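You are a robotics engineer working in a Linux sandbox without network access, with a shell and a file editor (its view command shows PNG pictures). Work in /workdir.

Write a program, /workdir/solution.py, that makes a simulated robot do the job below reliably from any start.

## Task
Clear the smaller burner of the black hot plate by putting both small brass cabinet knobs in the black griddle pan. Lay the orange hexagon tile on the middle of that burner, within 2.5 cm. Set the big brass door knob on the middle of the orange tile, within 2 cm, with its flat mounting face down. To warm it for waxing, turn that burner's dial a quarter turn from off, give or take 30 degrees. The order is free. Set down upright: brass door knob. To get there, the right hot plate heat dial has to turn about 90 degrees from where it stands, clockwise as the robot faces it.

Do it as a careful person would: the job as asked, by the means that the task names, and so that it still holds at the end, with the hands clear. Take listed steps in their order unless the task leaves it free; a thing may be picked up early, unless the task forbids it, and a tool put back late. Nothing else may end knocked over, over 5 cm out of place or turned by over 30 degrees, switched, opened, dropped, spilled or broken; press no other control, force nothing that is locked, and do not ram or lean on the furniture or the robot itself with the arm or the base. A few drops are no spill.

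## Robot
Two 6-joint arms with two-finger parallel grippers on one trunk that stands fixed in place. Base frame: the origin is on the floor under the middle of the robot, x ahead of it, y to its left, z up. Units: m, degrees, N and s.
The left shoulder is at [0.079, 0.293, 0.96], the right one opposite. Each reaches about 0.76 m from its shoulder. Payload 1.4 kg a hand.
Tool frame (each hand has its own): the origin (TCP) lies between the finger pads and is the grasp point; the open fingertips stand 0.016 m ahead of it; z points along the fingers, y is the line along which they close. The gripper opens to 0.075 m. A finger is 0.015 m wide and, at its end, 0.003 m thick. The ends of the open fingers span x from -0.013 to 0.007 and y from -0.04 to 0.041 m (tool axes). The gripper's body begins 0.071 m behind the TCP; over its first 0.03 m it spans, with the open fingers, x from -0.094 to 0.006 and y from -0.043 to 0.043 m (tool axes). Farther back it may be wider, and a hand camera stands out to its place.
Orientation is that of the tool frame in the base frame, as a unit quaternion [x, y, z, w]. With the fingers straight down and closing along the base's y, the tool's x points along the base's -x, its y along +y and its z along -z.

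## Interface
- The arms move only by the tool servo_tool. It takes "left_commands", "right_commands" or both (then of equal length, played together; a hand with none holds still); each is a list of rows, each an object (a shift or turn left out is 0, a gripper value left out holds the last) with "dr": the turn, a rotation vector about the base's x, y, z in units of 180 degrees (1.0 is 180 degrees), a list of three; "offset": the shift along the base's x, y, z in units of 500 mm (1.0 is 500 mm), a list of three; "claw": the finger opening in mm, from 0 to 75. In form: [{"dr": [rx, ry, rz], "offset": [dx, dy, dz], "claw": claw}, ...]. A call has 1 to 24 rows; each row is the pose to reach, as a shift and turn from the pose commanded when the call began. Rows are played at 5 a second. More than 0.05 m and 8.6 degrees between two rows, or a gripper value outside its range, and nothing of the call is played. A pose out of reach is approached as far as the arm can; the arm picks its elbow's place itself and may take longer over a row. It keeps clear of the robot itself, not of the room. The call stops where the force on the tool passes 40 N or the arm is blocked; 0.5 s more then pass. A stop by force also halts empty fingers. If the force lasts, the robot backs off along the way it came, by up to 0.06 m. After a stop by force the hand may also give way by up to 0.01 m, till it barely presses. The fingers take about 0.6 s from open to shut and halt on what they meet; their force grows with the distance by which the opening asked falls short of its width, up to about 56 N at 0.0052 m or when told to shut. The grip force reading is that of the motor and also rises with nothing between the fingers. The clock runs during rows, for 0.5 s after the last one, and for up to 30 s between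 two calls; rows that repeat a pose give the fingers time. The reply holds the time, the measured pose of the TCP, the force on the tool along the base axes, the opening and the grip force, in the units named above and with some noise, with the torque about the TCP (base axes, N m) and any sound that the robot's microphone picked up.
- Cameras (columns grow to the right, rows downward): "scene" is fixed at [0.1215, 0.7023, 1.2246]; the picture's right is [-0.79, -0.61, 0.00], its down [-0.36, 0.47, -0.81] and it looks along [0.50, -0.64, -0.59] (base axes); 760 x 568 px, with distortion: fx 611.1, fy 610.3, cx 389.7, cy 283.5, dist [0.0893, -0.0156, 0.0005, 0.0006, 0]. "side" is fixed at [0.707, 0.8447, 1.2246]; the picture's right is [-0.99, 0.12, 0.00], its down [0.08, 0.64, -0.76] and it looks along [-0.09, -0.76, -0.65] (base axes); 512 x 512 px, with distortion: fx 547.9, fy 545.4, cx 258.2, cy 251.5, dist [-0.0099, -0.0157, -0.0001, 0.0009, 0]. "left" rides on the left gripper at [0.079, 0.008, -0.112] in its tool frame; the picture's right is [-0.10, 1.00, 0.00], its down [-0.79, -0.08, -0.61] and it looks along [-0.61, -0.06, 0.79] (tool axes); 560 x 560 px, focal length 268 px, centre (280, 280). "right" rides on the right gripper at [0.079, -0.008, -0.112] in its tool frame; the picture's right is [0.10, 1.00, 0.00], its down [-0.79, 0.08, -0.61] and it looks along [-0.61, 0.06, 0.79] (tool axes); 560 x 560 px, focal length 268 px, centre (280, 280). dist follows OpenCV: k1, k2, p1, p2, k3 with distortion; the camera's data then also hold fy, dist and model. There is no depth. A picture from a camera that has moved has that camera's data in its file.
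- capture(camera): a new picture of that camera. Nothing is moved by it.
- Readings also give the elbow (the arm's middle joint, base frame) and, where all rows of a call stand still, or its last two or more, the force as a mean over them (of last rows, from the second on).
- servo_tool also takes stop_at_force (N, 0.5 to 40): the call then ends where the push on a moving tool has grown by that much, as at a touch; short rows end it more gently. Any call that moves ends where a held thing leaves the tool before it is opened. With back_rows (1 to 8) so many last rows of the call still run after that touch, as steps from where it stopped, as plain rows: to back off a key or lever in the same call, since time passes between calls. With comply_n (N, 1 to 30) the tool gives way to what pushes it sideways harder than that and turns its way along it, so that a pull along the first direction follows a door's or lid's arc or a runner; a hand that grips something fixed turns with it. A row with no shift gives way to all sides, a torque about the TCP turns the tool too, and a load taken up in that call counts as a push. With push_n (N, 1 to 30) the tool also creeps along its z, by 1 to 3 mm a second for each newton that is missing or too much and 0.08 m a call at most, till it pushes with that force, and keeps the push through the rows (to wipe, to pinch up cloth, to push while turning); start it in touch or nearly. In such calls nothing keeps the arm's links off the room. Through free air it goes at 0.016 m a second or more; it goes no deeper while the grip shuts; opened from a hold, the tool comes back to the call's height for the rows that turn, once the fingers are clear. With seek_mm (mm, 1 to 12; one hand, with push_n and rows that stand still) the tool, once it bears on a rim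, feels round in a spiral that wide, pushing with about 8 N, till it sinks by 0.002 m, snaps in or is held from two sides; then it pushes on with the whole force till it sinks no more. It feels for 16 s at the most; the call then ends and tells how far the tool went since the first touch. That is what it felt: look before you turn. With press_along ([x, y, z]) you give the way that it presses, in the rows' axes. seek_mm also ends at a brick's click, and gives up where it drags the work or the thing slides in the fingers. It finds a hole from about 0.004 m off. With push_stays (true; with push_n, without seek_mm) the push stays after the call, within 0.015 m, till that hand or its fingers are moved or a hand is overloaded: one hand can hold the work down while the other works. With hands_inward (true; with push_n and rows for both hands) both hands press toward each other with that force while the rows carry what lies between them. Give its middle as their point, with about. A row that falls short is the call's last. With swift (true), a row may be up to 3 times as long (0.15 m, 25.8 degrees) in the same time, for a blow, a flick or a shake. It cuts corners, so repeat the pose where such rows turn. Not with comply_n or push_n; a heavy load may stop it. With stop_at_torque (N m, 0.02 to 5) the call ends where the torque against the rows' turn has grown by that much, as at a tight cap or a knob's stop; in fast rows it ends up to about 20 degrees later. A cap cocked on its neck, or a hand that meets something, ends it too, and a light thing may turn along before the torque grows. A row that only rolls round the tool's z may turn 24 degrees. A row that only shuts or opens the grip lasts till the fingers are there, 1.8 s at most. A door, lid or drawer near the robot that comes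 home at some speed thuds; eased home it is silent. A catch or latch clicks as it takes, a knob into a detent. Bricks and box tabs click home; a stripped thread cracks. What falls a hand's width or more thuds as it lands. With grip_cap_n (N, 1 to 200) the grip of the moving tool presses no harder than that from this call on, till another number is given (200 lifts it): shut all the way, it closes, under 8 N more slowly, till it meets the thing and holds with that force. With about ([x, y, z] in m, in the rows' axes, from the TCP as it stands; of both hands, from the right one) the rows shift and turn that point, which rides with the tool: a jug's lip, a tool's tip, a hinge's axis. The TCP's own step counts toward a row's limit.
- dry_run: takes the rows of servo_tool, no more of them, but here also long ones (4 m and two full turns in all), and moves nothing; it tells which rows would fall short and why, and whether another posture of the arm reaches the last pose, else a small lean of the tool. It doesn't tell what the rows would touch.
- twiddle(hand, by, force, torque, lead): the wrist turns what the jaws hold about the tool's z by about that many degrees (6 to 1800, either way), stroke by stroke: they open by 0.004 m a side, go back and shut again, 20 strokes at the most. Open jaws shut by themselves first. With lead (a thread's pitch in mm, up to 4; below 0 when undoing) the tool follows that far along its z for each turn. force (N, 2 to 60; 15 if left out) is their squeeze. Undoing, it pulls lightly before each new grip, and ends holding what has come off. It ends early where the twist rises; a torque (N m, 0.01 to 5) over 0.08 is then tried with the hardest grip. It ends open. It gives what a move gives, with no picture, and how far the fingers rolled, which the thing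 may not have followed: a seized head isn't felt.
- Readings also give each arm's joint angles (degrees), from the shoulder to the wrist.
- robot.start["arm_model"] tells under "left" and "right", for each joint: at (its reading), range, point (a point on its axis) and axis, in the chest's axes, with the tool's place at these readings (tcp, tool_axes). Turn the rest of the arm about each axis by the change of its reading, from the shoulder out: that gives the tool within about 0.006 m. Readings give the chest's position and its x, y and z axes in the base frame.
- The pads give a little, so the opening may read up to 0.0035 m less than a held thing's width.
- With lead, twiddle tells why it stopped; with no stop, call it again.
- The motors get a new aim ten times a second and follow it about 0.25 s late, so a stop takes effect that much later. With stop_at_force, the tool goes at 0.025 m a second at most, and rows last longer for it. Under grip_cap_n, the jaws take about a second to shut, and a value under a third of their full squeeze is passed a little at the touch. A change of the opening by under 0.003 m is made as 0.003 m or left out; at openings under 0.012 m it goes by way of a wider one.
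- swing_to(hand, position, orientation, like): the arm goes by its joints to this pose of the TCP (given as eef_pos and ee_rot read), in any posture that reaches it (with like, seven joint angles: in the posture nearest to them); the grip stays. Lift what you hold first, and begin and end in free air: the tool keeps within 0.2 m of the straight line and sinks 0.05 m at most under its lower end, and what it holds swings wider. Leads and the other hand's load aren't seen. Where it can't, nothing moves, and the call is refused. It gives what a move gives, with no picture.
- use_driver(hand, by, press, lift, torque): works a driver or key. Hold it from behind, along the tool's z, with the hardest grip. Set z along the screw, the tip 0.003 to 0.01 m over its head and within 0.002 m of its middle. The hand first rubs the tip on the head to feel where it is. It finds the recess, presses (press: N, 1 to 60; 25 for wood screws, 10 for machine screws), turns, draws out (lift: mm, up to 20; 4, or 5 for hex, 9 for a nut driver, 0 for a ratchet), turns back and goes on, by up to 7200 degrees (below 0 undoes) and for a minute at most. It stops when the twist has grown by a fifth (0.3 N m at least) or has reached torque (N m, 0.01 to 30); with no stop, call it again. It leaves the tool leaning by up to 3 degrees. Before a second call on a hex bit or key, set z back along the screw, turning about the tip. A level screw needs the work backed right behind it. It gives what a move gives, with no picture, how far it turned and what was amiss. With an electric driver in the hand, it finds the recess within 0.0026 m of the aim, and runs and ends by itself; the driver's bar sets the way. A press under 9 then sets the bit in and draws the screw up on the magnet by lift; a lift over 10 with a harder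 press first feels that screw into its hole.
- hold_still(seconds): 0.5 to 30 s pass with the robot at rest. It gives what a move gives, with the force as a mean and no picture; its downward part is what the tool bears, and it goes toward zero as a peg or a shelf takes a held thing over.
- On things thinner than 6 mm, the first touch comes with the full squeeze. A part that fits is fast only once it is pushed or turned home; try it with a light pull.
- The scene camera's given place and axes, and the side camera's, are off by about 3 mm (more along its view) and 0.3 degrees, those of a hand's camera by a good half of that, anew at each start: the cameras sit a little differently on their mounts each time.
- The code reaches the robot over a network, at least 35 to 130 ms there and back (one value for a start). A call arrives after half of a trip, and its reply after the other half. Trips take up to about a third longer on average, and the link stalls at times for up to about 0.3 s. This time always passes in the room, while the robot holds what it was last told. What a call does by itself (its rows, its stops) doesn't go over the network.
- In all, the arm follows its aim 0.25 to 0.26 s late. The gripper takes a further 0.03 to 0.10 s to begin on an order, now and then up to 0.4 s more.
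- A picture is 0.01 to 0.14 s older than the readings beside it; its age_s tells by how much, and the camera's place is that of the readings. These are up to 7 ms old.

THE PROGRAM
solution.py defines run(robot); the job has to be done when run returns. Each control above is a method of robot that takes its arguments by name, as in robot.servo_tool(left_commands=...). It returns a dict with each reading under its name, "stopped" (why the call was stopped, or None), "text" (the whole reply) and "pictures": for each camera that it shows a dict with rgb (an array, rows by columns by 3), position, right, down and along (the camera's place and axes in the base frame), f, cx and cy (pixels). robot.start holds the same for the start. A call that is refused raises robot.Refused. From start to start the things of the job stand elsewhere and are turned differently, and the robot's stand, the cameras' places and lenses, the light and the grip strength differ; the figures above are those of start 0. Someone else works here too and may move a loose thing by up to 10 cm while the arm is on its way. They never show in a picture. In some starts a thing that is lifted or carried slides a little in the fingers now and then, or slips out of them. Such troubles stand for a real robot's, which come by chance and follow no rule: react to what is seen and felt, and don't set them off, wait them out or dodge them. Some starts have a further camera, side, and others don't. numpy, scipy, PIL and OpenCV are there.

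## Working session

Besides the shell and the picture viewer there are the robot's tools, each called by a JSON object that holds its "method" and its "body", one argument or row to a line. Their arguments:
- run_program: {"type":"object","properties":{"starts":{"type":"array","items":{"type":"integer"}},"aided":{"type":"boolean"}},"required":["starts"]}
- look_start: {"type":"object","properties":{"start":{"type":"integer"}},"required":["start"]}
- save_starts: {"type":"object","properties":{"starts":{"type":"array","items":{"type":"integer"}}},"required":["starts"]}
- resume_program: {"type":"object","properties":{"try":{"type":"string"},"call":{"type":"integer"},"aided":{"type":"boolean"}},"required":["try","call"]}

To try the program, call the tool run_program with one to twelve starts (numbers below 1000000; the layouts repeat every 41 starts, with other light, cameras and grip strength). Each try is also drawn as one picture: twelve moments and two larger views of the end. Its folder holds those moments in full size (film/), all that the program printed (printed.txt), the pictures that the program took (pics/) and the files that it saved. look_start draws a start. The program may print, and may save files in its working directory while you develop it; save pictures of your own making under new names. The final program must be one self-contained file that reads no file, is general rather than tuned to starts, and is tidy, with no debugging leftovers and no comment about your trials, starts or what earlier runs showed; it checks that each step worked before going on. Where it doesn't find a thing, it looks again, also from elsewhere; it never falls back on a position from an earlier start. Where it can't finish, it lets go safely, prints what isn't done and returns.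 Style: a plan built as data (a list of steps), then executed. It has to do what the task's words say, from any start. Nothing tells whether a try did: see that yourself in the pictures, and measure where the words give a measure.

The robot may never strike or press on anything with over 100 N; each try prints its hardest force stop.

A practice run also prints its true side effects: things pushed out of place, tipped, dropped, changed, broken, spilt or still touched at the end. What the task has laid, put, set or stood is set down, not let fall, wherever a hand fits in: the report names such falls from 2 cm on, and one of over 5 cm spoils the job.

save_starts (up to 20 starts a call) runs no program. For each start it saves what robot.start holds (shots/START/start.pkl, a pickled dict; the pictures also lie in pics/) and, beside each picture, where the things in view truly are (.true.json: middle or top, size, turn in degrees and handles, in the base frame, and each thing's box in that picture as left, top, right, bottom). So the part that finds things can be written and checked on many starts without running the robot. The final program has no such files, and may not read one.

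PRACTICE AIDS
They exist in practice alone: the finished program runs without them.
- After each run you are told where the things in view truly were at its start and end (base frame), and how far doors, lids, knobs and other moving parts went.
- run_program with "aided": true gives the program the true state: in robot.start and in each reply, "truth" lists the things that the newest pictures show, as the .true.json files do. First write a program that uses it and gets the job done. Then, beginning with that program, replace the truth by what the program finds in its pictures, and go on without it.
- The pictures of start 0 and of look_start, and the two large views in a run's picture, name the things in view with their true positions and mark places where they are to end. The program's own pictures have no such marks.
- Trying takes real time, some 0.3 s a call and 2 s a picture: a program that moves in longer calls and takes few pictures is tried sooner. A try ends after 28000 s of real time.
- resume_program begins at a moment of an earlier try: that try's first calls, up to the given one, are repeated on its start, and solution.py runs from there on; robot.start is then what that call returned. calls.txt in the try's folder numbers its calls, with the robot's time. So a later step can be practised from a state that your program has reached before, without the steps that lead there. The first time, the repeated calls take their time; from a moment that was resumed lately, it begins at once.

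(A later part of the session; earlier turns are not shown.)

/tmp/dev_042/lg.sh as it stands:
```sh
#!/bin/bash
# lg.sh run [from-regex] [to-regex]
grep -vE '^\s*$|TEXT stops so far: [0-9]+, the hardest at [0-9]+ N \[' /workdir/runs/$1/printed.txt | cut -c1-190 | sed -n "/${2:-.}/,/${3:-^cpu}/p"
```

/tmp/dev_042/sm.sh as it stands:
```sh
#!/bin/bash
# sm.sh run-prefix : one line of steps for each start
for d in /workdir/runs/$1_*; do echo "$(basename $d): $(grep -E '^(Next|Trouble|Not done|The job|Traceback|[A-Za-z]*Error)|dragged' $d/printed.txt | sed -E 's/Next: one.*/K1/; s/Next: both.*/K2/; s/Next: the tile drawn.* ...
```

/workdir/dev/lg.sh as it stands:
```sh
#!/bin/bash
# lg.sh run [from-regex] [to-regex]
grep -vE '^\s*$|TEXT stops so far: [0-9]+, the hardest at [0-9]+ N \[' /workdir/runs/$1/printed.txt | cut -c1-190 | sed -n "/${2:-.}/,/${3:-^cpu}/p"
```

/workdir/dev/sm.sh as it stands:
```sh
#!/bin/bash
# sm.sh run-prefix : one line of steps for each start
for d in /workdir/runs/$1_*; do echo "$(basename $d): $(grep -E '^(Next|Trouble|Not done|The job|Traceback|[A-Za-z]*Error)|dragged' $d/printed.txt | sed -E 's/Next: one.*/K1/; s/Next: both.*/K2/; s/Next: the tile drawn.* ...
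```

{"method": "run_program", "body": {
  "starts": [16,22,26,29,30,31,33,37,39,40,35,21],
  "aided": true
}}

```text
start 16: the program ran to its end; ended at 286 s after 135 calls; force stops 0; side effects: none; picture: runs/047_start16/film.png
truly, at the start (base frame, m): cabinet knob middle [0.54, -0.02, 0.527], turned 180.0 degrees; griddle pan middle [0.636, 0.167, 0.537], turned -30.0 degrees; cabinet knob middle [0.6, 0.0, 0.527], turned 180.0 degrees; hexagon floor tile middle [0.45, -0.27, 0.493], turned 180.0 degrees; right plate top [0.59, -0.035, 0.515], turned -90.0 degrees; brass door knob middle [0.554, -0.283, 0.472], turned 91.0 degrees; right hot plate heat dial middle [0.449, -0.035, 0.479], turned to 210.0 degrees (shut 210.0, open 0.0); soda cup middle [0.48, -0.525, 0.815], turned 180.0 degrees; takeout box middle [0.65, -0.56, 0.77], turned -90.0 degrees; finish nail box middle [0.45, -0.27, 0.465], turned 180.0 degrees; left hot plate heat dial middle [0.449, 0.215, 0.479], turned to 210.0 degrees (shut 210.0, open 0.0); hot plate middle [0.585, 0.09, 0.477], turned -90.0 degrees; microwave door middle [0.398, -0.664, 0.591], turned to 0.0 degrees (shut 0.0, open 100.0)
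truly, at the end (base frame, m): cabinet knob middle [0.57, 0.169, 0.532], turned -160.0 degrees; griddle pan middle [0.636, 0.167, 0.537], turned -30.0 degrees; cabinet knob middle [0.535, 0.204, 0.532], turned -163.0 degrees; hexagon floor tile middle [0.593, -0.032, 0.518], turned -123.0 degrees; right plate top [0.59, -0.035, 0.515], turned -90.0 degrees; brass door knob middle [0.596, -0.032, 0.554], turned 116.0 degrees; right hot plate heat dial middle [0.448, -0.035, 0.479], turned to 121.1 degrees (shut 210.0, open 0.0); soda cup middle [0.48, -0.525, 0.815], turned 180.0 degrees
truly, parts that move: right hot plate heat dial turns from 210 (shut) to 0 (open) degrees: 210 at the start, 121.1 to 210 on the way, 121.1 at the end; left hot plate heat dial turns from 210 (shut) to 0 (open) degrees: 210 at the start, 210 to 210 on the way, 210 at the end; microwave door turns from 0 (shut) to 100 (open) degrees: 0 at the start, 0 to 0 on the way, 0 at the end

start 22: the program ran to its end; ended at 297 s after 145 calls; force stops 0; side effects: none; picture: runs/047_start22/film.png
truly, at the start (base frame, m): cabinet knob middle [0.54, -0.02, 0.527], turned 180.0 degrees; griddle pan middle [0.636, 0.167, 0.537], turned -30.0 degrees; cabinet knob middle [0.6, 0.0, 0.527], turned 180.0 degrees; hexagon floor tile middle [0.45, -0.27, 0.493], turned 180.0 degrees; right plate top [0.59, -0.035, 0.515], turned -90.0 degrees; brass door knob middle [0.565, -0.31, 0.472], turned 25.0 degrees; right hot plate heat dial middle [0.449, -0.035, 0.479], turned to 210.0 degrees (shut 210.0, open 0.0); soda cup middle [0.48, -0.525, 0.815], turned 180.0 degrees; takeout box middle [0.65, -0.56, 0.77], turned -90.0 degrees; finish nail box middle [0.45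, -0.27, 0.465], turned 180.0 degrees; microwave door middle [0.398, -0.664, 0.591], turned to 0.0 degrees (shut 0.0, open 100.0); left hot plate heat dial middle [0.449, 0.215, 0.479], turned to 210.0 degrees (shut 210.0, open 0.0); takeout box middle [0.52, -0.74, 0.76], turned -90.0 degrees; hot plate middle [0.585, 0.09, 0.477], turned -90.0 degrees
truly, at the end (base frame, m): cabinet knob middle [0.575, 0.168, 0.532], turned -171.0 degrees; griddle pan middle [0.636, 0.167, 0.537], turned -30.0 degrees; cabinet knob middle [0.537, 0.203, 0.532], turned -164.0 degrees; hexagon floor tile middle [0.593, -0.031, 0.518], turned 167.0 degrees; right plate top [0.59, -0.035, 0.515], turned -90.0 degrees; brass door knob middle [0.595, -0.03, 0.554], turned 51.0 degrees; right hot plate heat dial middle [0.449, -0.035, 0.479], turned to 119.8 degrees (shut 210.0, open 0.0); soda cup middle [0.48, -0.525, 0.815], turned 180.0 degrees
truly, parts that move: right hot plate heat dial turns from 210 (shut) to 0 (open) degrees: 210 at the start, 119.8 to 210 on the way, 119.8 at the end; microwave door turns from 0 (shut) to 100 (open) degrees: 0 at the start, 0 to 0 on the way, 0 at the end; left hot plate heat dial turns from 210 (shut) to 0 (open) degrees: 210 at the start, 210 to 210 on the way, 210 at the end

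start 26: the program ran to its end; ended at 378 s after 179 calls; force stops 0; side effects: none; picture: runs/047_start26/film.png
truly, at the start (base frame, m): cabinet knob middle [0.54, 0.08, 0.527], turned 180.0 degrees; griddle pan middle [0.636, 0.267, 0.537], turned -30.0 degrees; cabinet knob middle [0.6, 0.1, 0.527], turned 180.0 degrees; hexagon floor tile middle [0.45, -0.17, 0.493], turned 180.0 degrees; right plate top [0.59, 0.065, 0.515], turned -90.0 degrees; brass door knob middle [0.586, -0.213, 0.472], turned 125.0 degrees; right hot plate heat dial middle [0.449, 0.065, 0.479], turned to 210.0 degrees (shut 210.0, open 0.0); soda cup middle [0.48, -0.425, 0.815], turned 180.0 degrees; finish nail box middle [0.45, -0.17, 0.465], turned 180.0 degrees; left hot plate heat dial middle [0.449, 0.315, 0.479], turned to 210.0 degrees (shut 210.0, open 0.0); hot plate middle [0.585, 0.19, 0.477], turned -90.0 degrees; takeout box middle [0.65, -0.46, 0.77], turned -90.0 degrees
truly, at the end (base frame, m): cabinet knob middle [0.556, 0.267, 0.534], turned -2.0 degrees; griddle pan middle [0.634, 0.266, 0.537], turned -30.0 degrees; cabinet knob middle [0.605, 0.302, 0.532], turned -160.0 degrees; hexagon floor tile middle [0.594, 0.069, 0.518], turned -136.0 degrees; right plate top [0.588, 0.064, 0.515], turned -90.0 degrees; brass door knob middle [0.595, 0.067, 0.554], turned 150.0 degrees; right hot plate heat dial middle [0.447, 0.065, 0.479], turned to 118.5 degrees (shut 210.0, open 0.0); soda cup middle [0.48, -0.425, 0.815], turned 180.0 degrees; microwave door middle [0.398, -0.564, 0.591], turned to 0.0 degrees (shut 0.0, open 100.0); takeout box middle [0.52, -0.64, 0.76], turned -90.0 degrees
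truly, parts that move: right hot plate heat dial turns from 210 (shut) to 0 (open) degrees: 210 at the start, 118.5 to 210 on the way, 118.5 at the end; left hot plate heat dial turns from 210 (shut) to 0 (open) degrees: 210 at the start, 210 to 210 on the way, 210 at the end; microwave door turns from 0 (shut) to 100 (open) degrees: 0 at the start, 0 to 0 on the way, 0 at the end

start 29: the program ran to its end; ended at 353 s after 162 calls; force stops 0; side effects: cabinet knob was let fall 3 cm into its place; picture: runs/047_start29/film.png
truly, at the start (base frame, m): cabinet knob middle [0.54, -0.02, 0.527], turned 180.0 degrees; griddle pan middle [0.636, 0.167, 0.537], turned -30.0 degrees; cabinet knob middle [0.6, 0.0, 0.527], turned 180.0 degrees; hexagon floor tile middle [0.45, -0.27, 0.493], turned 180.0 degrees; right plate top [0.59, -0.035, 0.515], turned -90.0 degrees; brass door knob middle [0.56, -0.24, 0.472], turned -108.0 degrees; right hot plate heat dial middle [0.449, -0.035, 0.479], turned to 210.0 degrees (shut 210.0, open 0.0); soda cup middle [0.48, -0.525, 0.815], turned 180.0 degrees; left hot plate heat dial middle [0.449, 0.215, 0.479], turned to 210.0 degrees (shut 210.0, open 0.0); takeout box middle [0.65, -0.56, 0.77], turned -90.0 degrees; finish nail box middle [0.45, -0.27, 0.465], turned 180.0 degrees; hot plate middle [0.585, 0.09, 0.477], turned -90.0 degrees
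truly, at the end (base frame, m): cabinet knob middle [0.555, 0.14, 0.532], turned -163.0 degrees; griddle pan middle [0.636, 0.167, 0.537], turned -30.0 degrees; cabinet knob middle [0.607, 0.2, 0.532], turned -155.0 degrees; hexagon floor tile middle [0.593, -0.035, 0.518], turned -114.0 degrees; right plate top [0.59, -0.035, 0.515], turned -90.0 degrees; brass door knob middle [0.593, -0.034, 0.554], turned -88.0 degrees; right hot plate heat dial middle [0.448, -0.035, 0.479], turned to 121.5 degrees (shut 210.0, open 0.0); soda cup middle [0.48, -0.525, 0.815], turned 180.0 degrees
truly, parts that move: right hot plate heat dial turns from 210 (shut) to 0 (open) degrees: 210 at the start, 121.5 to 210 on the way, 121.5 at the end; left hot plate heat dial turns from 210 (shut) to 0 (open) degrees: 210 at the start, 210 to 210 on the way, 210 at the end; microwave door turns from 0 (shut) to 100 (open) degrees: 0 at the start, 0 to 0 on the way, 0 at the end

start 30: the program ran to its end; ended at 362 s after 174 calls; force stops 0; side effects: none; picture: runs/047_start30/film.png
truly, at the start (base frame, m): cabinet knob middle [0.54, -0.02, 0.527], turned 180.0 degrees; griddle pan middle [0.636, 0.167, 0.537], turned -30.0 degrees; cabinet knob middle [0.6, 0.0, 0.527], turned 180.0 degrees; hexagon floor tile middle [0.45, -0.27, 0.493], turned 180.0 degrees; right plate top [0.59, -0.035, 0.515], turned -90.0 degrees; brass door knob middle [0.567, -0.237, 0.472], turned -16.0 degrees; right hot plate heat dial middle [0.449, -0.035, 0.479], turned to 210.0 degrees (shut 210.0, open 0.0); soda cup middle [0.48, -0.525, 0.815], turned 180.0 degrees; takeout box middle [0.65, -0.56, 0.77], turned -90.0 degrees; finish nail box middle [0.45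, -0.27, 0.465], turned 180.0 degrees; left hot plate heat dial middle [0.449, 0.215, 0.479], turned to 210.0 degrees (shut 210.0, open 0.0); hot plate middle [0.585, 0.09, 0.477], turned -90.0 degrees
truly, at the end (base frame, m): cabinet knob middle [0.575, 0.17, 0.532], turned -160.0 degrees; griddle pan middle [0.636, 0.167, 0.537], turned -30.0 degrees; cabinet knob middle [0.539, 0.205, 0.532], turned -164.0 degrees; hexagon floor tile middle [0.595, -0.033, 0.518], turned 166.0 degrees; right plate top [0.59, -0.035, 0.515], turned -90.0 degrees; brass door knob middle [0.595, -0.032, 0.554], turned 4.0 degrees; right hot plate heat dial middle [0.449, -0.035, 0.479], turned to 120.1 degrees (shut 210.0, open 0.0); soda cup middle [0.48, -0.525, 0.815], turned 180.0 degrees
truly, parts that move: right hot plate heat dial turns from 210 (shut) to 0 (open) degrees: 210 at the start, 120.1 to 210 on the way, 120.1 at the end; left hot plate heat dial turns from 210 (shut) to 0 (open) degrees: 210 at the start, 210 to 210 on the way, 210 at the end; microwave door turns from 0 (shut) to 100 (open) degrees: 0 at the start, 0 to 0 on the way, 0 at the end

start 31: the program ran to its end; ended at 402 s after 196 calls; force stops 0; side effects: none; picture: runs/047_start31/film.png
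truly, at the start (base frame, m): cabinet knob middle [0.59, -0.07, 0.527], turned -180.0 degrees; griddle pan middle [0.686, 0.117, 0.537], turned -30.0 degrees; cabinet knob middle [0.65, -0.05, 0.527], turned -180.0 degrees; hexagon floor tile middle [0.5, -0.32, 0.493], turned 180.0 degrees; right plate top [0.64, -0.085, 0.515], turned -90.0 degrees; brass door knob middle [0.603, -0.326, 0.472], turned 44.0 degrees; right hot plate heat dial middle [0.499, -0.085, 0.479], turned to 210.0 degrees (shut 210.0, open 0.0); soda cup middle [0.53, -0.575, 0.815], turned 180.0 degrees; finish nail box middle [0.5, -0.32, 0.465], turned 180.0 degrees; left hot plate heat dial middle [0.499, 0.165, 0.479], turned to 210.0 degrees (shut 210.0, open 0.0)
truly, at the end (base frame, m): cabinet knob middle [0.566, 0.122, 0.532], turned -163.0 degrees; griddle pan middle [0.686, 0.117, 0.537], turned -30.0 degrees; cabinet knob middle [0.624, 0.118, 0.532], turned -141.0 degrees; hexagon floor tile middle [0.643, -0.083, 0.518], turned 161.0 degrees; right plate top [0.64, -0.085, 0.515], turned -90.0 degrees; brass door knob middle [0.645, -0.081, 0.554], turned 69.0 degrees; right hot plate heat dial middle [0.498, -0.085, 0.479], turned to 117.7 degrees (shut 210.0, open 0.0); soda cup middle [0.53, -0.575, 0.815], turned 180.0 degrees
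truly, parts that move: right hot plate heat dial turns from 210 (shut) to 0 (open) degrees: 210 at the start, 117.7 to 210 on the way, 117.7 at the end; left hot plate heat dial turns from 210 (shut) to 0 (open) degrees: 210 at the start, 210 to 210 on the way, 210 at the end; microwave door turns from 0 (shut) to 100 (open) degrees: 0 at the start, 0 to 0 on the way, 0 at the end

start 33: the program ran to its end; ended at 303 s after 144 calls; force stops 0; side effects: none; picture: runs/047_start33/film.png
truly, at the start (base frame, m): cabinet knob middle [0.54, -0.02, 0.527], turned 180.0 degrees; griddle pan middle [0.636, 0.167, 0.537], turned -30.0 degrees; cabinet knob middle [0.6, 0.0, 0.527], turned 180.0 degrees; hexagon floor tile middle [0.45, -0.27, 0.493], turned 180.0 degrees; right plate top [0.59, -0.035, 0.515], turned -90.0 degrees; brass door knob middle [0.574, -0.301, 0.472], turned -42.0 degrees; right hot plate heat dial middle [0.449, -0.035, 0.479], turned to 210.0 degrees (shut 210.0, open 0.0); soda cup middle [0.48, -0.525, 0.815], turned 180.0 degrees; finish nail box middle [0.45, -0.27, 0.465], turned 180.0 degrees; takeout box middle [0.65, -0.56, 0.77], turned -90.0 degrees; left hot plate heat dial middle [0.449, 0.215, 0.479], turned to 210.0 degrees (shut 210.0, open 0.0)
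truly, at the end (base frame, m): cabinet knob middle [0.57, 0.169, 0.532], turned -161.0 degrees; griddle pan middle [0.636, 0.167, 0.537], turned -30.0 degrees; cabinet knob middle [0.598, 0.229, 0.532], turned -162.0 degrees; hexagon floor tile middle [0.592, -0.033, 0.518], turned 166.0 degrees; right plate top [0.59, -0.035, 0.515], turned -90.0 degrees; brass door knob middle [0.594, -0.031, 0.554], turned -15.0 degrees; right hot plate heat dial middle [0.448, -0.035, 0.479], turned to 121.4 degrees (shut 210.0, open 0.0); soda cup middle [0.48, -0.525, 0.815], turned 180.0 degrees
truly, parts that move: right hot plate heat dial turns from 210 (shut) to 0 (open) degrees: 210 at the start, 121.4 to 210 on the way, 121.4 at the end; left hot plate heat dial turns from 210 (shut) to 0 (open) degrees: 210 at the start, 210 to 210 on the way, 210 at the end; microwave door turns from 0 (shut) to 100 (open) degrees: 0 at the start, 0 to 0 on the way, 0 at the end

start 37: the program ran to its end; ended at 337 s after 161 calls; force stops 0; side effects: none; picture: runs/047_start37/film.png
truly, at the start (base frame, m): cabinet knob middle [0.54, -0.02, 0.527], turned 180.0 degrees; griddle pan middle [0.636, 0.167, 0.537], turned -30.0 degrees; cabinet knob middle [0.6, 0.0, 0.527], turned 180.0 degrees; hexagon floor tile middle [0.45, -0.27, 0.493], turned 180.0 degrees; right plate top [0.59, -0.035, 0.515], turned -90.0 degrees; brass door knob middle [0.559, -0.256, 0.472], turned 85.0 degrees; right hot plate heat dial middle [0.449, -0.035, 0.479], turned to 210.0 degrees (shut 210.0, open 0.0); soda cup middle [0.48, -0.525, 0.815], turned 180.0 degrees; left hot plate heat dial middle [0.449, 0.215, 0.479], turned to 210.0 degrees (shut 210.0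, open 0.0); finish nail box middle [0.45, -0.27, 0.465], turned 180.0 degrees; takeout box middle [0.65, -0.56, 0.77], turned -90.0 degrees; hot plate middle [0.585, 0.09, 0.477], turned -90.0 degrees; microwave door middle [0.398, -0.664, 0.591], turned to 0.0 degrees (shut 0.0, open 100.0); takeout box middle [0.52, -0.74, 0.76], turned -90.0 degrees
truly, at the end (base frame, m): cabinet knob middle [0.568, 0.169, 0.532], turned -161.0 degrees; griddle pan middle [0.636, 0.167, 0.537], turned -30.0 degrees; cabinet knob middle [0.547, 0.229, 0.532], turned -172.0 degrees; hexagon floor tile middle [0.594, -0.037, 0.518], turned -117.0 degrees; right plate top [0.59, -0.035, 0.515], turned -90.0 degrees; brass door knob middle [0.591, -0.036, 0.554], turned 101.0 degrees; right hot plate heat dial middle [0.448, -0.035, 0.479], turned to 119.9 degrees (shut 210.0, open 0.0); soda cup middle [0.48, -0.525, 0.815], turned 180.0 degrees
truly, parts that move: right hot plate heat dial turns from 210 (shut) to 0 (open) degrees: 210 at the start, 119.9 to 210 on the way, 119.9 at the end; left hot plate heat dial turns from 210 (shut) to 0 (open) degrees: 210 at the start, 210 to 210 on the way, 210 at the end; microwave door turns from 0 (shut) to 100 (open) degrees: 0 at the start, 0 to 0 on the way, 0 at the end

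start 39: the program ran to its end; ended at 341 s after 163 calls; force stops 0; side effects: hex tile was dropped, not set down; hexagon floor tile was let fall 5 cm into its place; picture: runs/047_start39/film.png
truly, at the start (base frame, m): cabinet knob middle [0.54, 0.18, 0.527], turned 180.0 degrees; griddle pan middle [0.636, 0.367, 0.537], turned -30.0 degrees; cabinet knob middle [0.6, 0.2, 0.527], turned 180.0 degrees; hexagon floor tile middle [0.45, -0.07, 0.493], turned 180.0 degrees; right plate top [0.59, 0.165, 0.515], turned -90.0 degrees; brass door knob middle [0.556, -0.081, 0.472], turned 67.0 degrees; right hot plate heat dial middle [0.449, 0.165, 0.479], turned to 210.0 degrees (shut 210.0, open 0.0); soda cup middle [0.48, -0.325, 0.815], turned 180.0 degrees; finish nail box middle [0.45, -0.07, 0.465], turned 180.0 degrees; left hot plate heat dial middle [0.449, 0.415, 0.479], turned to 210.0 degrees (shut 210.0, open 0.0); takeout box middle [0.65, -0.36, 0.77], turned -90.0 degrees; hot plate middle [0.585, 0.29, 0.477], turned -90.0 degrees; microwave door middle [0.398, -0.464, 0.591], turned to 0.0 degrees (shut 0.0, open 100.0)
truly, at the end (base frame, m): cabinet knob middle [0.581, 0.368, 0.532], turned -154.0 degrees; griddle pan middle [0.636, 0.367, 0.537], turned -30.0 degrees; cabinet knob middle [0.54, 0.404, 0.532], turned -156.0 degrees; hexagon floor tile middle [0.381, -0.091, 0.473], turned 178.0 degrees; right plate top [0.59, 0.165, 0.515], turned -90.0 degrees; brass door knob middle [0.556, -0.081, 0.472], turned 67.0 degrees; right hot plate heat dial middle [0.449, 0.165, 0.479], turned to 210.0 degrees (shut 210.0, open 0.0); soda cup middle [0.48, -0.325, 0.815], turned 180.0 degrees; takeout box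 middle [0.52, -0.54, 0.76], turned -90.0 degrees; microwave door middle [0.398, -0.464, 0.591], turned to 0.0 degrees (shut 0.0, open 100.0); takeout box middle [0.65, -0.36, 0.77], turned -90.0 degrees
truly, parts that move: right hot plate heat dial turns from 210 (shut) to 0 (open) degrees: 210 at the start, 210 to 210 on the way, 210 at the end; left hot plate heat dial turns from 210 (shut) to 0 (open) degrees: 210 at the start, 210 to 210 on the way, 210 at the end; microwave door turns from 0 (shut) to 100 (open) degrees: 0 at the start, 0 to 0 on the way, 0 at the end

start 40: the program ran to its end; ended at 296 s after 143 calls; force stops 0; side effects: none; picture: runs/047_start40/film.png
truly, at the start (base frame, m): cabinet knob middle [0.54, -0.02, 0.527], turned 180.0 degrees; griddle pan middle [0.636, 0.167, 0.537], turned -30.0 degrees; cabinet knob middle [0.6, 0.0, 0.527], turned 180.0 degrees; hexagon floor tile middle [0.45, -0.27, 0.493], turned 180.0 degrees; right plate top [0.59, -0.035, 0.515], turned -90.0 degrees; brass door knob middle [0.556, -0.315, 0.472], turned -155.0 degrees; right hot plate heat dial middle [0.449, -0.035, 0.479], turned to 210.0 degrees (shut 210.0, open 0.0); soda cup middle [0.48, -0.525, 0.815], turned 180.0 degrees; finish nail box middle [0.45, -0.27, 0.465], turned 180.0 degrees; takeout box middle [0.65, -0.56, 0.77], turned -90.0 degrees; left hot plate heat dial middle [0.449, 0.215, 0.479], turned to 210.0 degrees (shut 210.0, open 0.0)
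truly, at the end (base frame, m): cabinet knob middle [0.57, 0.167, 0.532], turned -161.0 degrees; griddle pan middle [0.636, 0.167, 0.537], turned -30.0 degrees; cabinet knob middle [0.533, 0.205, 0.532], turned -164.0 degrees; hexagon floor tile middle [0.593, -0.036, 0.518], turned -117.0 degrees; right plate top [0.59, -0.035, 0.515], turned -90.0 degrees; brass door knob middle [0.594, -0.035, 0.554], turned -127.0 degrees; right hot plate heat dial middle [0.449, -0.035, 0.479], turned to 120.6 degrees (shut 210.0, open 0.0); soda cup middle [0.48, -0.525, 0.815], turned 180.0 degrees
truly, parts that move: right hot plate heat dial turns from 210 (shut) to 0 (open) degrees: 210 at the start, 120.6 to 210 on the way, 120.6 at the end; left hot plate heat dial turns from 210 (shut) to 0 (open) degrees: 210 at the start, 210 to 210 on the way, 210 at the end; microwave door turns from 0 (shut) to 100 (open) degrees: 0 at the start, 0 to 0 on the way, 0 at the end

start 35: the program ran to its end; ended at 340 s after 175 calls; force stops 0; side effects: none; picture: runs/047_start35/film.png
truly, at the start (base frame, m): cabinet knob middle [0.59, -0.02, 0.527], turned 180.0 degrees; griddle pan middle [0.686, 0.167, 0.537], turned -30.0 degrees; cabinet knob middle [0.65, 0.0, 0.527], turned 180.0 degrees; hexagon floor tile middle [0.5, -0.27, 0.493], turned 180.0 degrees; right plate top [0.64, -0.035, 0.515], turned -90.0 degrees; brass door knob middle [0.634, -0.237, 0.472], turned 24.0 degrees; right hot plate heat dial middle [0.499, -0.035, 0.479], turned to 210.0 degrees (shut 210.0, open 0.0); soda cup middle [0.53, -0.525, 0.815], turned 180.0 degrees; takeout box middle [0.7, -0.56, 0.77], turned -90.0 degrees; finish nail box middle [0.5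, -0.27, 0.465], turned 180.0 degrees; microwave door middle [0.448, -0.664, 0.591], turned to 0.0 degrees (shut 0.0, open 100.0); takeout box middle [0.57, -0.74, 0.76], turned -90.0 degrees
truly, at the end (base frame, m): cabinet knob middle [0.621, 0.17, 0.532], turned -163.0 degrees; griddle pan middle [0.685, 0.167, 0.537], turned -30.0 degrees; cabinet knob middle [0.588, 0.205, 0.532], turned -168.0 degrees; hexagon floor tile middle [0.644, -0.033, 0.518], turned 164.0 degrees; right plate top [0.64, -0.035, 0.515], turned -90.0 degrees; brass door knob middle [0.648, -0.032, 0.554], turned 57.0 degrees; right hot plate heat dial middle [0.498, -0.035, 0.479], turned to 120.9 degrees (shut 210.0, open 0.0); soda cup middle [0.53, -0.525, 0.815], turned 180.0 degrees
truly, parts that move: right hot plate heat dial turns from 210 (shut) to 0 (open) degrees: 210 at the start, 120.9 to 210 on the way, 120.9 at the end; microwave door turns from 0 (shut) to 100 (open) degrees: 0 at the start, 0 to 0 on the way, 0 at the end; left hot plate heat dial turns from 210 (shut) to 0 (open) degrees: 210 at the start, 210 to 210 on the way, 210 at the end

start 21: the program ran to its end; ended at 331 s after 159 calls; force stops 0; side effects: none; picture: runs/047_start21/film.png
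truly, at the start (base frame, m): cabinet knob middle [0.59, -0.02, 0.527], turned 180.0 degrees; griddle pan middle [0.686, 0.167, 0.537], turned -30.0 degrees; cabinet knob middle [0.65, 0.0, 0.527], turned 180.0 degrees; hexagon floor tile middle [0.5, -0.27, 0.493], turned 180.0 degrees; right plate top [0.64, -0.035, 0.515], turned -90.0 degrees; brass door knob middle [0.594, -0.27, 0.472], turned -1.0 degrees; right hot plate heat dial middle [0.499, -0.035, 0.479], turned to 210.0 degrees (shut 210.0, open 0.0); soda cup middle [0.53, -0.525, 0.815], turned 180.0 degrees; finish nail box middle [0.5, -0.27, 0.465], turned 180.0 degrees; left hot plate heat dial middle [0.499, 0.215, 0.479], turned to 210.0 degrees (shut 210.0, open 0.0); takeout box middle [0.7, -0.56, 0.77], turned -90.0 degrees; hot plate middle [0.635, 0.09, 0.477], turned -90.0 degrees
truly, at the end (base frame, m): cabinet knob middle [0.62, 0.167, 0.532], turned -162.0 degrees; griddle pan middle [0.686, 0.167, 0.537], turned -30.0 degrees; cabinet knob middle [0.587, 0.203, 0.532], turned -169.0 degrees; hexagon floor tile middle [0.642, -0.032, 0.518], turned 165.0 degrees; right plate top [0.639, -0.035, 0.515], turned -90.0 degrees; brass door knob middle [0.643, -0.031, 0.554], turned 20.0 degrees; right hot plate heat dial middle [0.498, -0.035, 0.479], turned to 121.2 degrees (shut 210.0, open 0.0); soda cup middle [0.53, -0.525, 0.815], turned 180.0 degrees
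truly, parts that move: right hot plate heat dial turns from 210 (shut) to 0 (open) degrees: 210 at the start, 121.2 to 210 on the way, 121.2 at the end; left hot plate heat dial turns from 210 (shut) to 0 (open) degrees: 210 at the start, 210 to 210 on the way, 210 at the end; microwave door turns from 0 (shut) to 100 (open) degrees: 0 at the start, 0 to 0 on the way, 0 at the end
```

```bash
cd /workdir/dev; ./sm.sh 047; ./lg.sh 047_start39 'Next: the tile drawn'
```

```text
047_start16: K1 K2 draw lay door dial DONE 
047_start21: K1 K2 (drag) K2 draw lay door dial DONE 
047_start22: K1 K2 draw lay door dial DONE 
047_start26: K1 {the left arm was stopped: stopped in row 9 (left hand): the held thing} K1 K2 draw lay door dial dial DONE 
047_start29: K1 {the left arm was stopped: stopped in row 13 (left hand): the held thin} K2 {the second cabinet knob is no longer where it was} K2 draw draw lay door dial DONE 
047_start30: K1 K2 draw draw draw draw lay door dial DONE 
047_start31: K1 K2 {the second cabinet knob is no longer where it was} K2 K2 draw draw lay door dial DONE 
047_start33: K1 K2 draw lay door dial DONE 
047_start35: K1 K2 (drag) K2 draw draw lay door dial DONE 
047_start37: K1 K2 {the left arm was stopped: stopped in row 5 (left hand): the held thing} K2 draw lay door dial DONE 
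047_start39: K1 {the second cabinet knob is no longer where it was} K1 K2 draw lay {the left arm was stopped: stopped in row 5 (left hand): the held thing} lay {the tile is no longer where it was} lay {the tile is no longer where it was} draw {no arm can slide the tile over an edge} draw {no arm can slide the tile over an edge} draw {no arm can slide the tile over an edge} draw {no arm can slide the tile over an edge} draw {no arm can slide the tile over an edge} draw {no arm can slide the tile over an edge} draw {no arm can slide the tile over an edge} Not done: the tile drawn over an edge; the tile on the burner; the tile on the burner's middle; the door knob upright on the tile's middle; the dial a qu
047_start40: K1 K2 draw lay door dial DONE 
Next: the tile drawn over an edge
   [72] travel left c0.1 h10 p90 i12 err [-0.5 -1.2  1.6]
   [74] travel right c2.4 h3 p75 i60 err [-1.9  2.7  0.5]
   [75] aim tile e[-1.2  0.   0.4] shift [1.4 0.  0.5] off [-0.   0.   0.4  3.5  0.3 -1.6]
   [79] settle [0.2 0.1 1.2] sag [-0.2 -0.   0.4 -0.3 -0.  -0.2]
too high -0.2
      [84] TRUE hexagon floor tile [0.426, -0.075, 0.493] -176.0 0
   [86] observe ri sc si tile e[-0.4  0.4  0.3] door e[-0.2 -0.7  0. ] firs e[ 1.3  0.5 -0. ] seco e[ 1.1  0.9 -0. ] box [ 1.6 -1.5] 2
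Next: the tile on the burner
   [88] travel right c0.1 h-10 p90 i12 err [-2.5  0.2 -0.6]
   [90] travel left c2.1 h-28 p27 i62 err [ 0.8  3.7 -5.6]
   [91] aim tile e[0.  0.4 0.5] shift [ 0.9 -1.5  1.2] off [ 0.6  0.1  0.2 -1.8 -0.   1. ]
   [94] settle [-0.1 -0.2  0.8] sag [-0.1 -0.  -0.   0.2 -0.  -0.2]
   [97] settle [ 0.9 -0.   0.4] sag [-0.  -0.  -0.1  0.  -0.1  0.1]
   [99] grip [  0. 200.] 0.0063 err [0.2 0.3 1.3] F [-0.9, 1.6, 0.8]
   [100] took tile [-20.7   0.   35.1] w 0.0063 err [-0.1  0.4 -0. ]
      [101] TEXT stopped in row 5 (left hand): the held thing left the tool; the commanded pose is now the measured one [48.8, 90.9, 0.0, 100.5, -72.4, 108.4, 100.8] [0.4064, -0.078, 0.5914]
Trouble: the left arm was stopped: stopped in row 5 (left hand): the held thing left the tool; the commanded pose is now the measured one
   [104] travel left c0.0 h-6 p70 i312 err [ 2.2 -0.8  1.6]
      [105] TRUE hexagon floor tile [0.381, -0.091, 0.473] 178.0 42
   [105] update 0.57 True [ 0.3  0.1  0.5 -2.5 -0.1  0.7]
   [107] observe le sc si tile e[-1.5 -2.7 20.5] door e[ 0.1 -0.2  0. ] firs e[ 1.1  0.5 -0. ] seco e[ 1.4  1.  -0. ] box [-24.5  -1.5] 0
Next: the tile on the burner
   [108] travel left c2.1 h-45 p33 i10 err [-0.9  3.7 -4. ]
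Trouble: the tile is no longer where it was
   [110] grip [75.] 0.075 err [-1.2  3.7 -3.3] F [0.6, -0.1, -2.0]
   [113] travel left c0.0 h-6 p70 i312 err [ 1.  -2.3 -1.1]
   [114] update 0.57 True [ 0.5  0.2  0.6 -2.6 -0.1  0.8]
   [116] observe le sc si tile e[-17.5   5.2 -29.5] door e[ 0.1 -0.1  0. ] firs e[ 1.   0.5 -0. ] seco e[ 1.3  0.5 -0. ] box [-24.5  -1.5] 0
Next: the tile on the burner
   [117] travel left c4.3 h-45 p42 i16 err [-0.1  1.9 -2. ]
Trouble: the tile is no longer where it was
   [119] grip [75.] 0.075 err [-0.6  2.1 -2.4] F [-0.5, 0.9, 0.0]
   [122] travel left c0.0 h-6 p70 i312 err [ 0.4 -0.4 -0.8]
   [123] update 0.59 True [ 0.6  0.3  0.6 -2.8 -0.1  0.9]
   [125] observe le sc si tile e[ -1.3   5.2 -29.5] door e[ 0.1 -0.1  0. ] firs e[ 1.4  0.6 -0. ] seco e[ 1.2  1.1 -0. ] box [-24.5  -1.5] 0
Next: the tile drawn over an edge
Trouble: no arm can slide the tile over an edge
   [126] grip [75.] 0.075 err [ 0.2 -0.1 -1. ] F [1.4, 0.0, -0.4]
   [127] travel left c0.0 h-6 p70 i312 err [ 0.6 -0.1 -0.7]
   [128] update 0.60 True [ 0.6  0.2  0.6 -2.8  0.   0.9]
   [130] observe le sc si tile e[ -0.8   5.7 -29.5] door e[ 0.1 -0.1  0. ] firs e[ 1.4  0.6 -0. ] seco e[ 1.2  1.1 -0. ] box [-24.5  -1.5] 0
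Next: the tile drawn over an edge
Trouble: no arm can slide the tile over an edge
   [131] grip [75.] 0.075 err [-1.   0.3 -0.8] F [-0.3, -0.3, -1.6]
   [132] travel left c0.0 h-6 p70 i312 err [-0.6 -0.4 -0.8]
   [133] update 0.60 True [ 0.6  0.2  0.6 -2.8 -0.1  0.9]
   [135] observe le sc si tile e[ -1.3   5.7 -29.5] door e[ 0.6 -0.6  0. ] firs e[ 1.3  0.1 -0. ] seco e[ 1.2  0.6 -0. ] box [-24.5  -1.5] 0
Next: the tile drawn over an edge
Trouble: no arm can slide the tile over an edge
   [136] grip [75.] 0.075 err [-0.7 -0.4 -0.7] F [0.2, 0.0, 0.1]
   [137] travel left c0.0 h-6 p70 i312 err [-0.8 -0.  -0.7]
   [138] update 0.60 True [ 0.7  0.2  0.6 -2.8 -0.1  0.9]
   [140] observe le sc si tile e[ -1.3   5.7 -29.5] door e[ 0.6 -0.6  0. ] firs e[ 0.8  0.1 -0. ] seco e[ 1.2  0.6 -0. ] box [-24.5  -1.5] 0
Next: the tile drawn over an edge
Trouble: no arm can slide the tile over an edge
   [141] grip [75.] 0.075 err [-0.8  0.1 -0.7] F [0.8, -0.4, -1.4]
   [142] travel left c0.0 h-6 p70 i312 err [-0.9 -0.6 -0.8]
   [143] update 0.59 True [ 0.7  0.2  0.6 -2.8 -0.1  0.9]
   [145] observe le sc si tile e[ -1.3   5.7 -29.5] door e[ 0.6 -0.6  0. ] firs e[ 1.3  0.1 -0. ] seco e[ 1.2  0.6 -0. ] box [-24.5  -1.5] 0
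Next: the tile drawn over an edge
Trouble: no arm can slide the tile over an edge
   [146] grip [75.] 0.075 err [-1.  -0.3 -0.6] F [1.2, -0.6, -0.6]
   [147] travel left c0.0 h-6 p70 i312 err [-0.9 -0.3 -0.5]
   [148] update 0.58 True [ 0.8  0.1  0.5 -2.5 -0.1  0.9]
   [150] observe le sc si tile e[ -1.3   5.7 -29.5] door e[ 0.6 -0.6  0. ] firs e[ 1.3  0.1 -0. ] seco e[ 1.2  0.6 -0. ] box [-24.5  -1.5] 0
Next: the tile drawn over an edge
Trouble: no arm can slide the tile over an edge
   [151] grip [75.] 0.075 err [-0.9 -0.3 -0.5] F [0.5, 0.9, 0.5]
   [152] travel left c0.0 h-6 p70 i312 err [-3.9  1.5 -1.6]
   [153] update 0.60 True [ 0.7  0.1  0.4 -2.4 -0.   0.9]
   [155] observe le sc si tile e[ -1.3   5.7 -29.5] door e[ 0.6 -0.6  0. ] firs e[ 0.8  0.1 -0. ] seco e[ 1.6  1.1 -0. ] box [-24.5  -1.5] 0
Next: the tile drawn over an edge
Trouble: no arm can slide the tile over an edge
   [156] grip [75.] 0.075 err [-2.7  1.3 -1.4] F [-2.5, 0.6, 0.1]
   [157] travel left c0.0 h-6 p70 i312 err [-0.4  0.5 -0.4]
   [158] update 0.60 True [ 0.7  0.1  0.4 -2.4 -0.   0.9]
   [160] observe le sc si tile e[ -1.3   5.7 -29.5] door e[ 0.6 -0.6  0. ] firs e[ 1.3  0.1 -0. ] seco e[ 1.6  0.6 -0. ] box [-24.5  -1.5] 0
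   [161] travel left c0.1 h10 p90 i12 err [-0.7 -0.   2. ]
   [163] observe sc si tile e[ -0.8   5.7 -29.5] door e[-0.4 -0.6  0. ] firs e[ 0.8  0.6 -0. ] seco e[ 1.1  0.6 -0. ] box [-24.5  -1.5] 0
Not done: the tile drawn over an edge; the tile on the burner; the tile on the burner's middle; the door knob upright on the tile's middle; the dial a quarter turn from off
cpu 119
```

View /workdir/runs/047_start39/film.png

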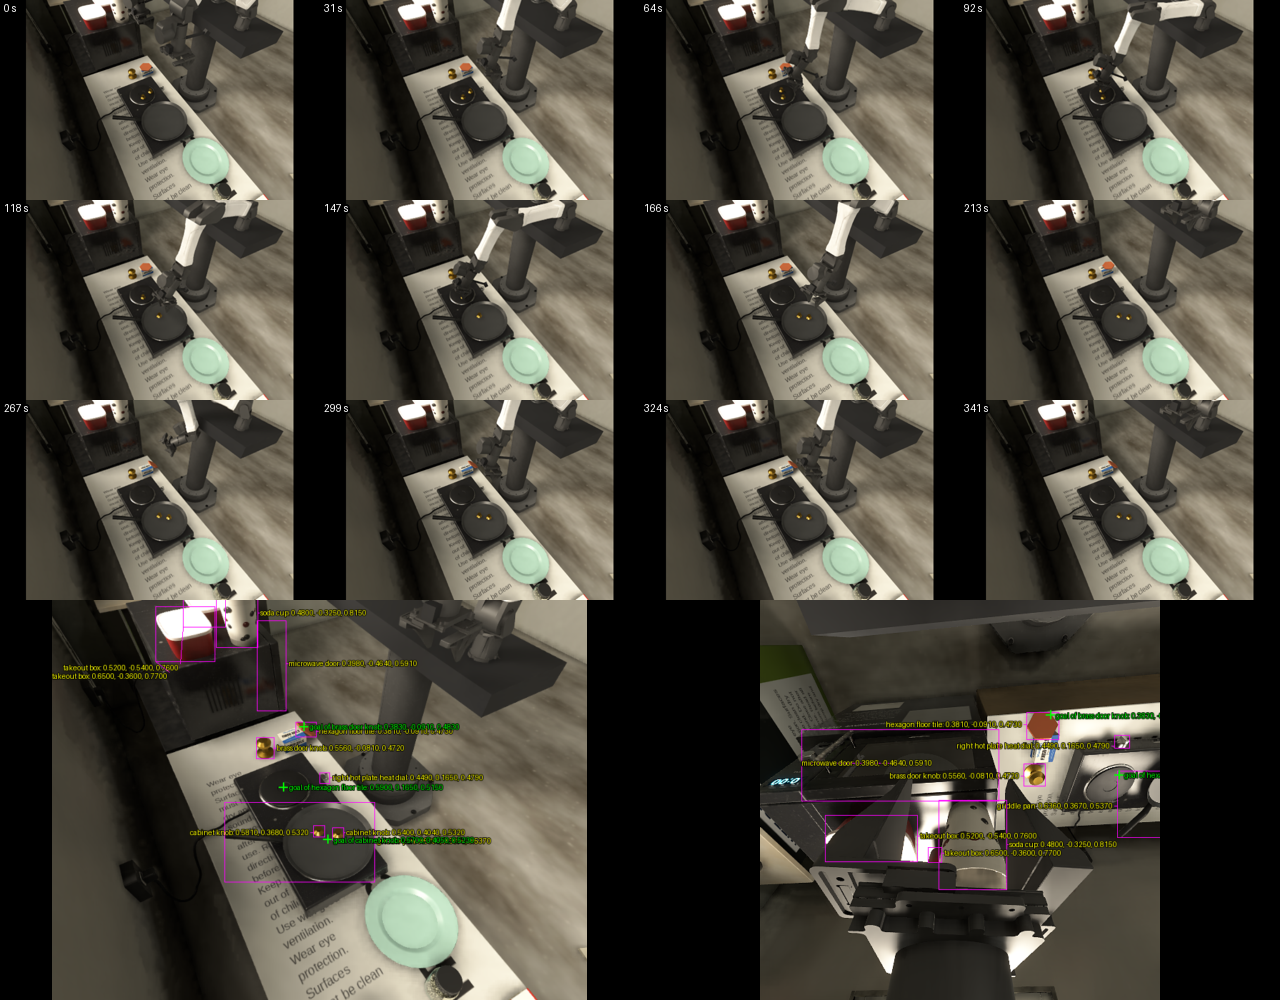

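```bash
cd /workdir/dev; ./lg.sh 047_start26 'Next: one' 'Next: both' | head -50; echo; ./lg.sh 047_start29 'Next: one' 'Next: both' | head -30; echo;  ./lg.sh 047_start37 'Next: both' 'Trouble' | head -22; grep -l "held thing left" /workdir/runs/0{3,4}*/printed.txt
```

```text
Next: one cabinet knob in the pan
   [14] travel left c0.0 h-24 p56 i0 err [-1.1  1.2 -1.2]
   [15] aim second cabinet knob e[-0.  -0.3  0.6] shift [ 0.3  0.9 -0.1] off [-0.   0.   0.3 -2.2 -2.4 -2.9]
   [17] aim second cabinet knob e[-0.  -0.3  0.5] shift [ 0.4  0.9 -0.1] off [-0.1  0.1  0.3 -2.2 -2.3 -2.9]
   [18] settle [-0.8  0.7 -0.5] sag [ 0.   0.1 -0.3 -0.  -0.3 -0. ]
   [19] grip [36.   6.5] 0.037 err [-0.2  0.9 -0.3] F [1.6, -0.6, -0.6]
   [19] settle [ 0.2 -0.9  0.3] sag [ 0.   0.1 -0.3 -0.  -0.3 -0. ]
   [20] grip [32.   6.5] 0.0311 err [-0.1  1.4 -0.4] F [-0.1, 0.0, -0.3]
   [21] grip [28.   6.5] 0.0278 err [ 0.2  1.2 -0.3] F [1.1, -0.5, -1.2]
   [22] grip [24.   6.5] 0.0278 err [ 0.2  1.1 -0.3] F [-0.5, 0.5, 0.1]
   [23] grip [ 0. 18.] 0.0274 err [ 0.2  1.2 -0.3] F [-0.2, 0.3, -0.3]
   [24] took second cabinet knob [-0.9 -0.   9.7] w 0.0274 err [-0.7  0.5 -2.2]
      [25] TEXT stopped in row 9 (left hand): the held thing left the tool; the commanded pose is now the measured one [7.2, 78.8, 0.0, 81.1, -12.1, 87.9, -2.8] [0.5662, 0.2318, 0.5756]
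Trouble: the left arm was stopped: stopped in row 9 (left hand): the held thing left the tool; the commanded pose is now the measured one
   [28] travel left c0.0 h-17 p70 i312 err [ 1.9  1.8 -0.8]
      [29] TRUE cabinet knob [0.531, 0.144, 0.519] -16.0 90
   [29] update 0.57 True [-0.1  0.1  0.3 -2.3 -2.5 -2.9]
   [31] observe le sc si tile e[0.2 0.  0.5] door e[-0.5  0.7  0. ] firs e[-0.1 -0.2  0.5] seco e[ 0.3  3.3 -4.9] box [-0.8 -1. ] 1
Next: one cabinet knob in the pan
   [32] travel left c0.4 h-2 p60 i0 err [ 4.1 -0.3  2.3]
   [33] aim second cabinet knob e[ 0.4  3.3 -4.9] shift [ 5.5 -0.7  5. ] off [-0.1  0.1  0.3 -2.3 -2.3 -3.2]
   [35] aim second cabinet knob e[ 0.5  3.4 -4.9] shift [5.4 1.8 7.2] off [-0.2  0.1  0.3 -2.4 -2.1 -3.2]
   [36] settle [-0.4 -1.4 -0.4] sag [-0.2 -0.   0.1  0.2 -0.1  0. ]
   [37] grip [36.   6.5] 0.0363 err [ 0.9 -0.1  0.8] F [0.8, -0.2, -0.6]
   [37] settle [-0.9  0.1 -0.8] sag [-0.2 -0.   0.1  0.2 -0.1  0. ]
   [38] grip [32.   6.5] 0.0322 err [ 0.9 -0.1  0.8] F [0.3, 0.2, -0.1]
   [39] grip [28.   6.5] 0.0281 err [ 0.9 -0.1  0.8] F [0.0, 0.5, 0.1]
   [40] grip [24.   6.5] 0.0248 err [ 0.9 -0.1  0.8] F [-0.4, -0.5, 0.0]
   [41] grip [20.   6.5] 0.0248 err [ 0.9 -0.1  0.8] F [-0.9, -0.2, 0.9]
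   [42] grip [ 0. 18.] 0.0244 err [ 0.9 -0.1  0.8] F [0.0, -0.8, 0.0]
   [43] took second cabinet knob [ 0.4  0.  10.1] w 0.0244 err [-1.1  0.  -1. ]
   [44] travel left c0.0 h-3 p60 i0 err [-0.7 -0.3  0.7]
      [45] TRUE cabinet knob [0.562, 0.266, 0.555] -2.0 90
   [45] held [ 0.4  0.  10.1] -> [-1.5  0.  19.8] turn [ -0. -50.   0.] before e[6.9 2.4 2.2] after e[13.4  2.1 -5.3] w 0.0244
   [46] settle [0.6 0.8 0.4] sag [-0.  -0.   0.2 -0.1  0.1  0.1]
   [48] grip [50.] 0.0496 err [ 0.1 -0.3 -0.7] F [-0.7, -0.1, 0.2]
      [51] TRUE cabinet knob [0.557, 0.268, 0.534] -2.0 90
   [53] observe le sc si tile e[-0.8  0.1  0.4] door e[-0.4  0.1  0. ] firs e[ 0.2 -0.3  0.5] seco e[ 1.4  2.3 -2. ] box [0.2 1.1] 0
Next: both cabinet knobs in the pan

Next: one cabinet knob in the pan
   [14] travel left c0.0 h-34 p56 i0 err [-0.3  0.9 -0.5]
   [15] aim first cabinet knob e[0.3 0.6 0.6] shift [-0.1 -1.   0.5] off [ 0.  -0.   0.3  1.4 -0.3  3.8]
   [17] aim first cabinet knob e[0.3 0.6 0.7] shift [-0.  -0.5  0.5] off [ 0.1 -0.   0.3  1.5 -0.3  3.8]
   [19] settle [-0.3  0.3  0.5] sag [ 0.   0.1 -0.1 -0.  -0.2 -0.2]
   [20] grip [36.   6.5] 0.0353 err [-1.1  0.3 -2.4] F [-0.6, 1.6, 2.5]
   [22] settle [0.  0.7 0.5] sag [ 0.   0.1  0.2 -0.2 -0.2 -0.2]
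   [23] grip [32.   6.5] 0.0314 err [-0.4  1.1 -1.9] F [2.5, -1.7, -1.8]
   [24] grip [28.   6.5] 0.0288 err [-0.4  0.8 -1.9] F [4.1, -3.0, 1.0]
   [25] grip [24.   6.5] 0.0288 err [-0.4  0.8 -1.9] F [3.7, -2.7, 0.3]
   [26] grip [ 0. 18.] 0.0286 err [-0.3  1.4 -1.9] F [-1.1, 0.9, 0.3]
   [27] took first cabinet knob [-2.4 -0.   8.8] w 0.0286 err [-2.2  2.8 -4. ]
      [28] TEXT stopped in row 13 (left hand): the held thing left the tool; the commanded pose is now the measured one [14.7, 78.6, 0.0, 83.4, -17.6, 89.7, 3.9] [0.5583, 0.1654, 0.5769]
Trouble: the left arm was stopped: stopped in row 13 (left hand): the held thing left the tool; the commanded pose is now the measured one
   [30] grip [20.] 0.02 err [16.6 -2.4 14.6] F [-0.9, -0.5, 0.8]
   [33] travel left c0.0 h-29 p70 i312 err [0.2 2.3 0.7]
      [34] TRUE cabinet knob [0.555, 0.14, 0.532] -163.0 0
   [34] update 0.60 True [-0.   0.   0.3  1.3 -0.2  3.8]
   [36] observe le sc si tile e[ 0.2 -0.1  0.7] door e[0.8 0.8 0. ] firs e[ 0.3  0.6 -0. ] seco e[0.5 0.2 0.5] box [ 1.2 -2.1] 3
Next: both cabinet knobs in the pan

Next: both cabinet knobs in the pan
   [36] travel left c0.4 h-29 p36 i0 err [-1.3 -0.3 -0. ]
   [37] aim first cabinet knob e[0.9 0.3 0.5] shift [-0.5 -0.4 -0.4] off [ 0.3  0.1  0.3 -2.3  0.7 -0.5]
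   [39] aim first cabinet knob e[0.9 0.4 0.4] shift [-0.8 -1.3  0.1] off [ 0.3  0.1  0.3 -2.3  0.7 -0.5]
   [40] settle [-0.3  1.1  0.2] sag [ 0.1 -0.1  0.2 -0.2  0.2 -0. ]
   [41] grip [36.   6.5] 0.0356 err [1.5 0.  0.7] F [3.8, -2.9, -4.8]
   [42] settle [-0.2 -0.5  0. ] sag [ 0.1 -0.1  0.2 -0.2  0.2 -0. ]
   [43] grip [32.   6.5] 0.0316 err [ 0.1  1.  -0.6] F [1.0, -1.7, -1.7]
   [44] grip [28.   6.5] 0.0274 err [ 0.2  0.8 -0.7] F [-2.4, 0.5, 1.4]
   [45] grip [24.   6.5] 0.0281 err [ 0.1  0.6 -0.7] F [-2.7, 1.4, 1.4]
   [46] grip [ 0. 18.] 0.0277 err [-0.   0.8 -0.5] F [3.0, -0.6, -0.9]
   [47] took first cabinet knob [-0.4 -0.   8.6] w 0.0277 err [-1.9  2.3 -4. ]
      [48] TEXT stopped in row 5 (left hand): the held thing left the tool; the commanded pose is now the measured one [26.7, 87.5, 0.0, 68.6, -28.2, 90.7, -0.4] [0.5975, 0.032, 0.59]
Trouble: the left arm was stopped: stopped in row 5 (left hand): the held thing left the tool; the commanded pose is now the measured one
Next: both cabinet knobs in the pan
   [57] travel left c0.2 h-30 p40 i0 err [-0.2  0.1  0.4]
   [58] aim first cabinet knob e[0.9 0.6 0.5] shift [-1.  -0.7 -0.7] off [ 0.4  0.2  0.4 -2.6  0.8 -0.4]
   [60] aim first cabinet knob e[0.9 0.6 0.4] shift [-0.5 -0.9  0.1] off [ 0.4  0.3  0.4 -2.7  0.8 -0.4]
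   [62] settle [-0.1  0.3 -0.2] sag [ 0.1  0.2 -0.6  0.8  0.2  0.1]
   [63] grip [36.   6.5] 0.0377 err [-0.8  1.1 -1.2] F [-0.5, 0.3, -0.9]
   [66] settle [ 0.  -0.2 -0.1] sag [ 0.1  0.2 -0.9  0.9  0.3  0.1]
   [67] grip [32.   6.5] 0.0337 err [ 0.9 -0.   0.7] F [-1.7, 1.5, 1.3]
/workdir/runs/033_start21/printed.txt
/workdir/runs/035_start105/printed.txt
/workdir/runs/035_start107/printed.txt
/workdir/runs/036_start83/printed.txt
/workdir/runs/042_start103/printed.txt
/workdir/runs/042_start11/printed.txt
/workdir/runs/042_start18/printed.txt
/workdir/runs/042_start28/printed.txt
/workdir/runs/042_start36/printed.txt
/workdir/runs/046_start12/printed.txt
/workdir/runs/047_start26/printed.txt
/workdir/runs/047_start29/printed.txt
/workdir/runs/047_start33/printed.txt
/workdir/runs/047_start35/printed.txt
/workdir/runs/047_start37/printed.txt
/workdir/runs/047_start39/printed.txt
/workdir/runs/047_start40/printed.txt
```

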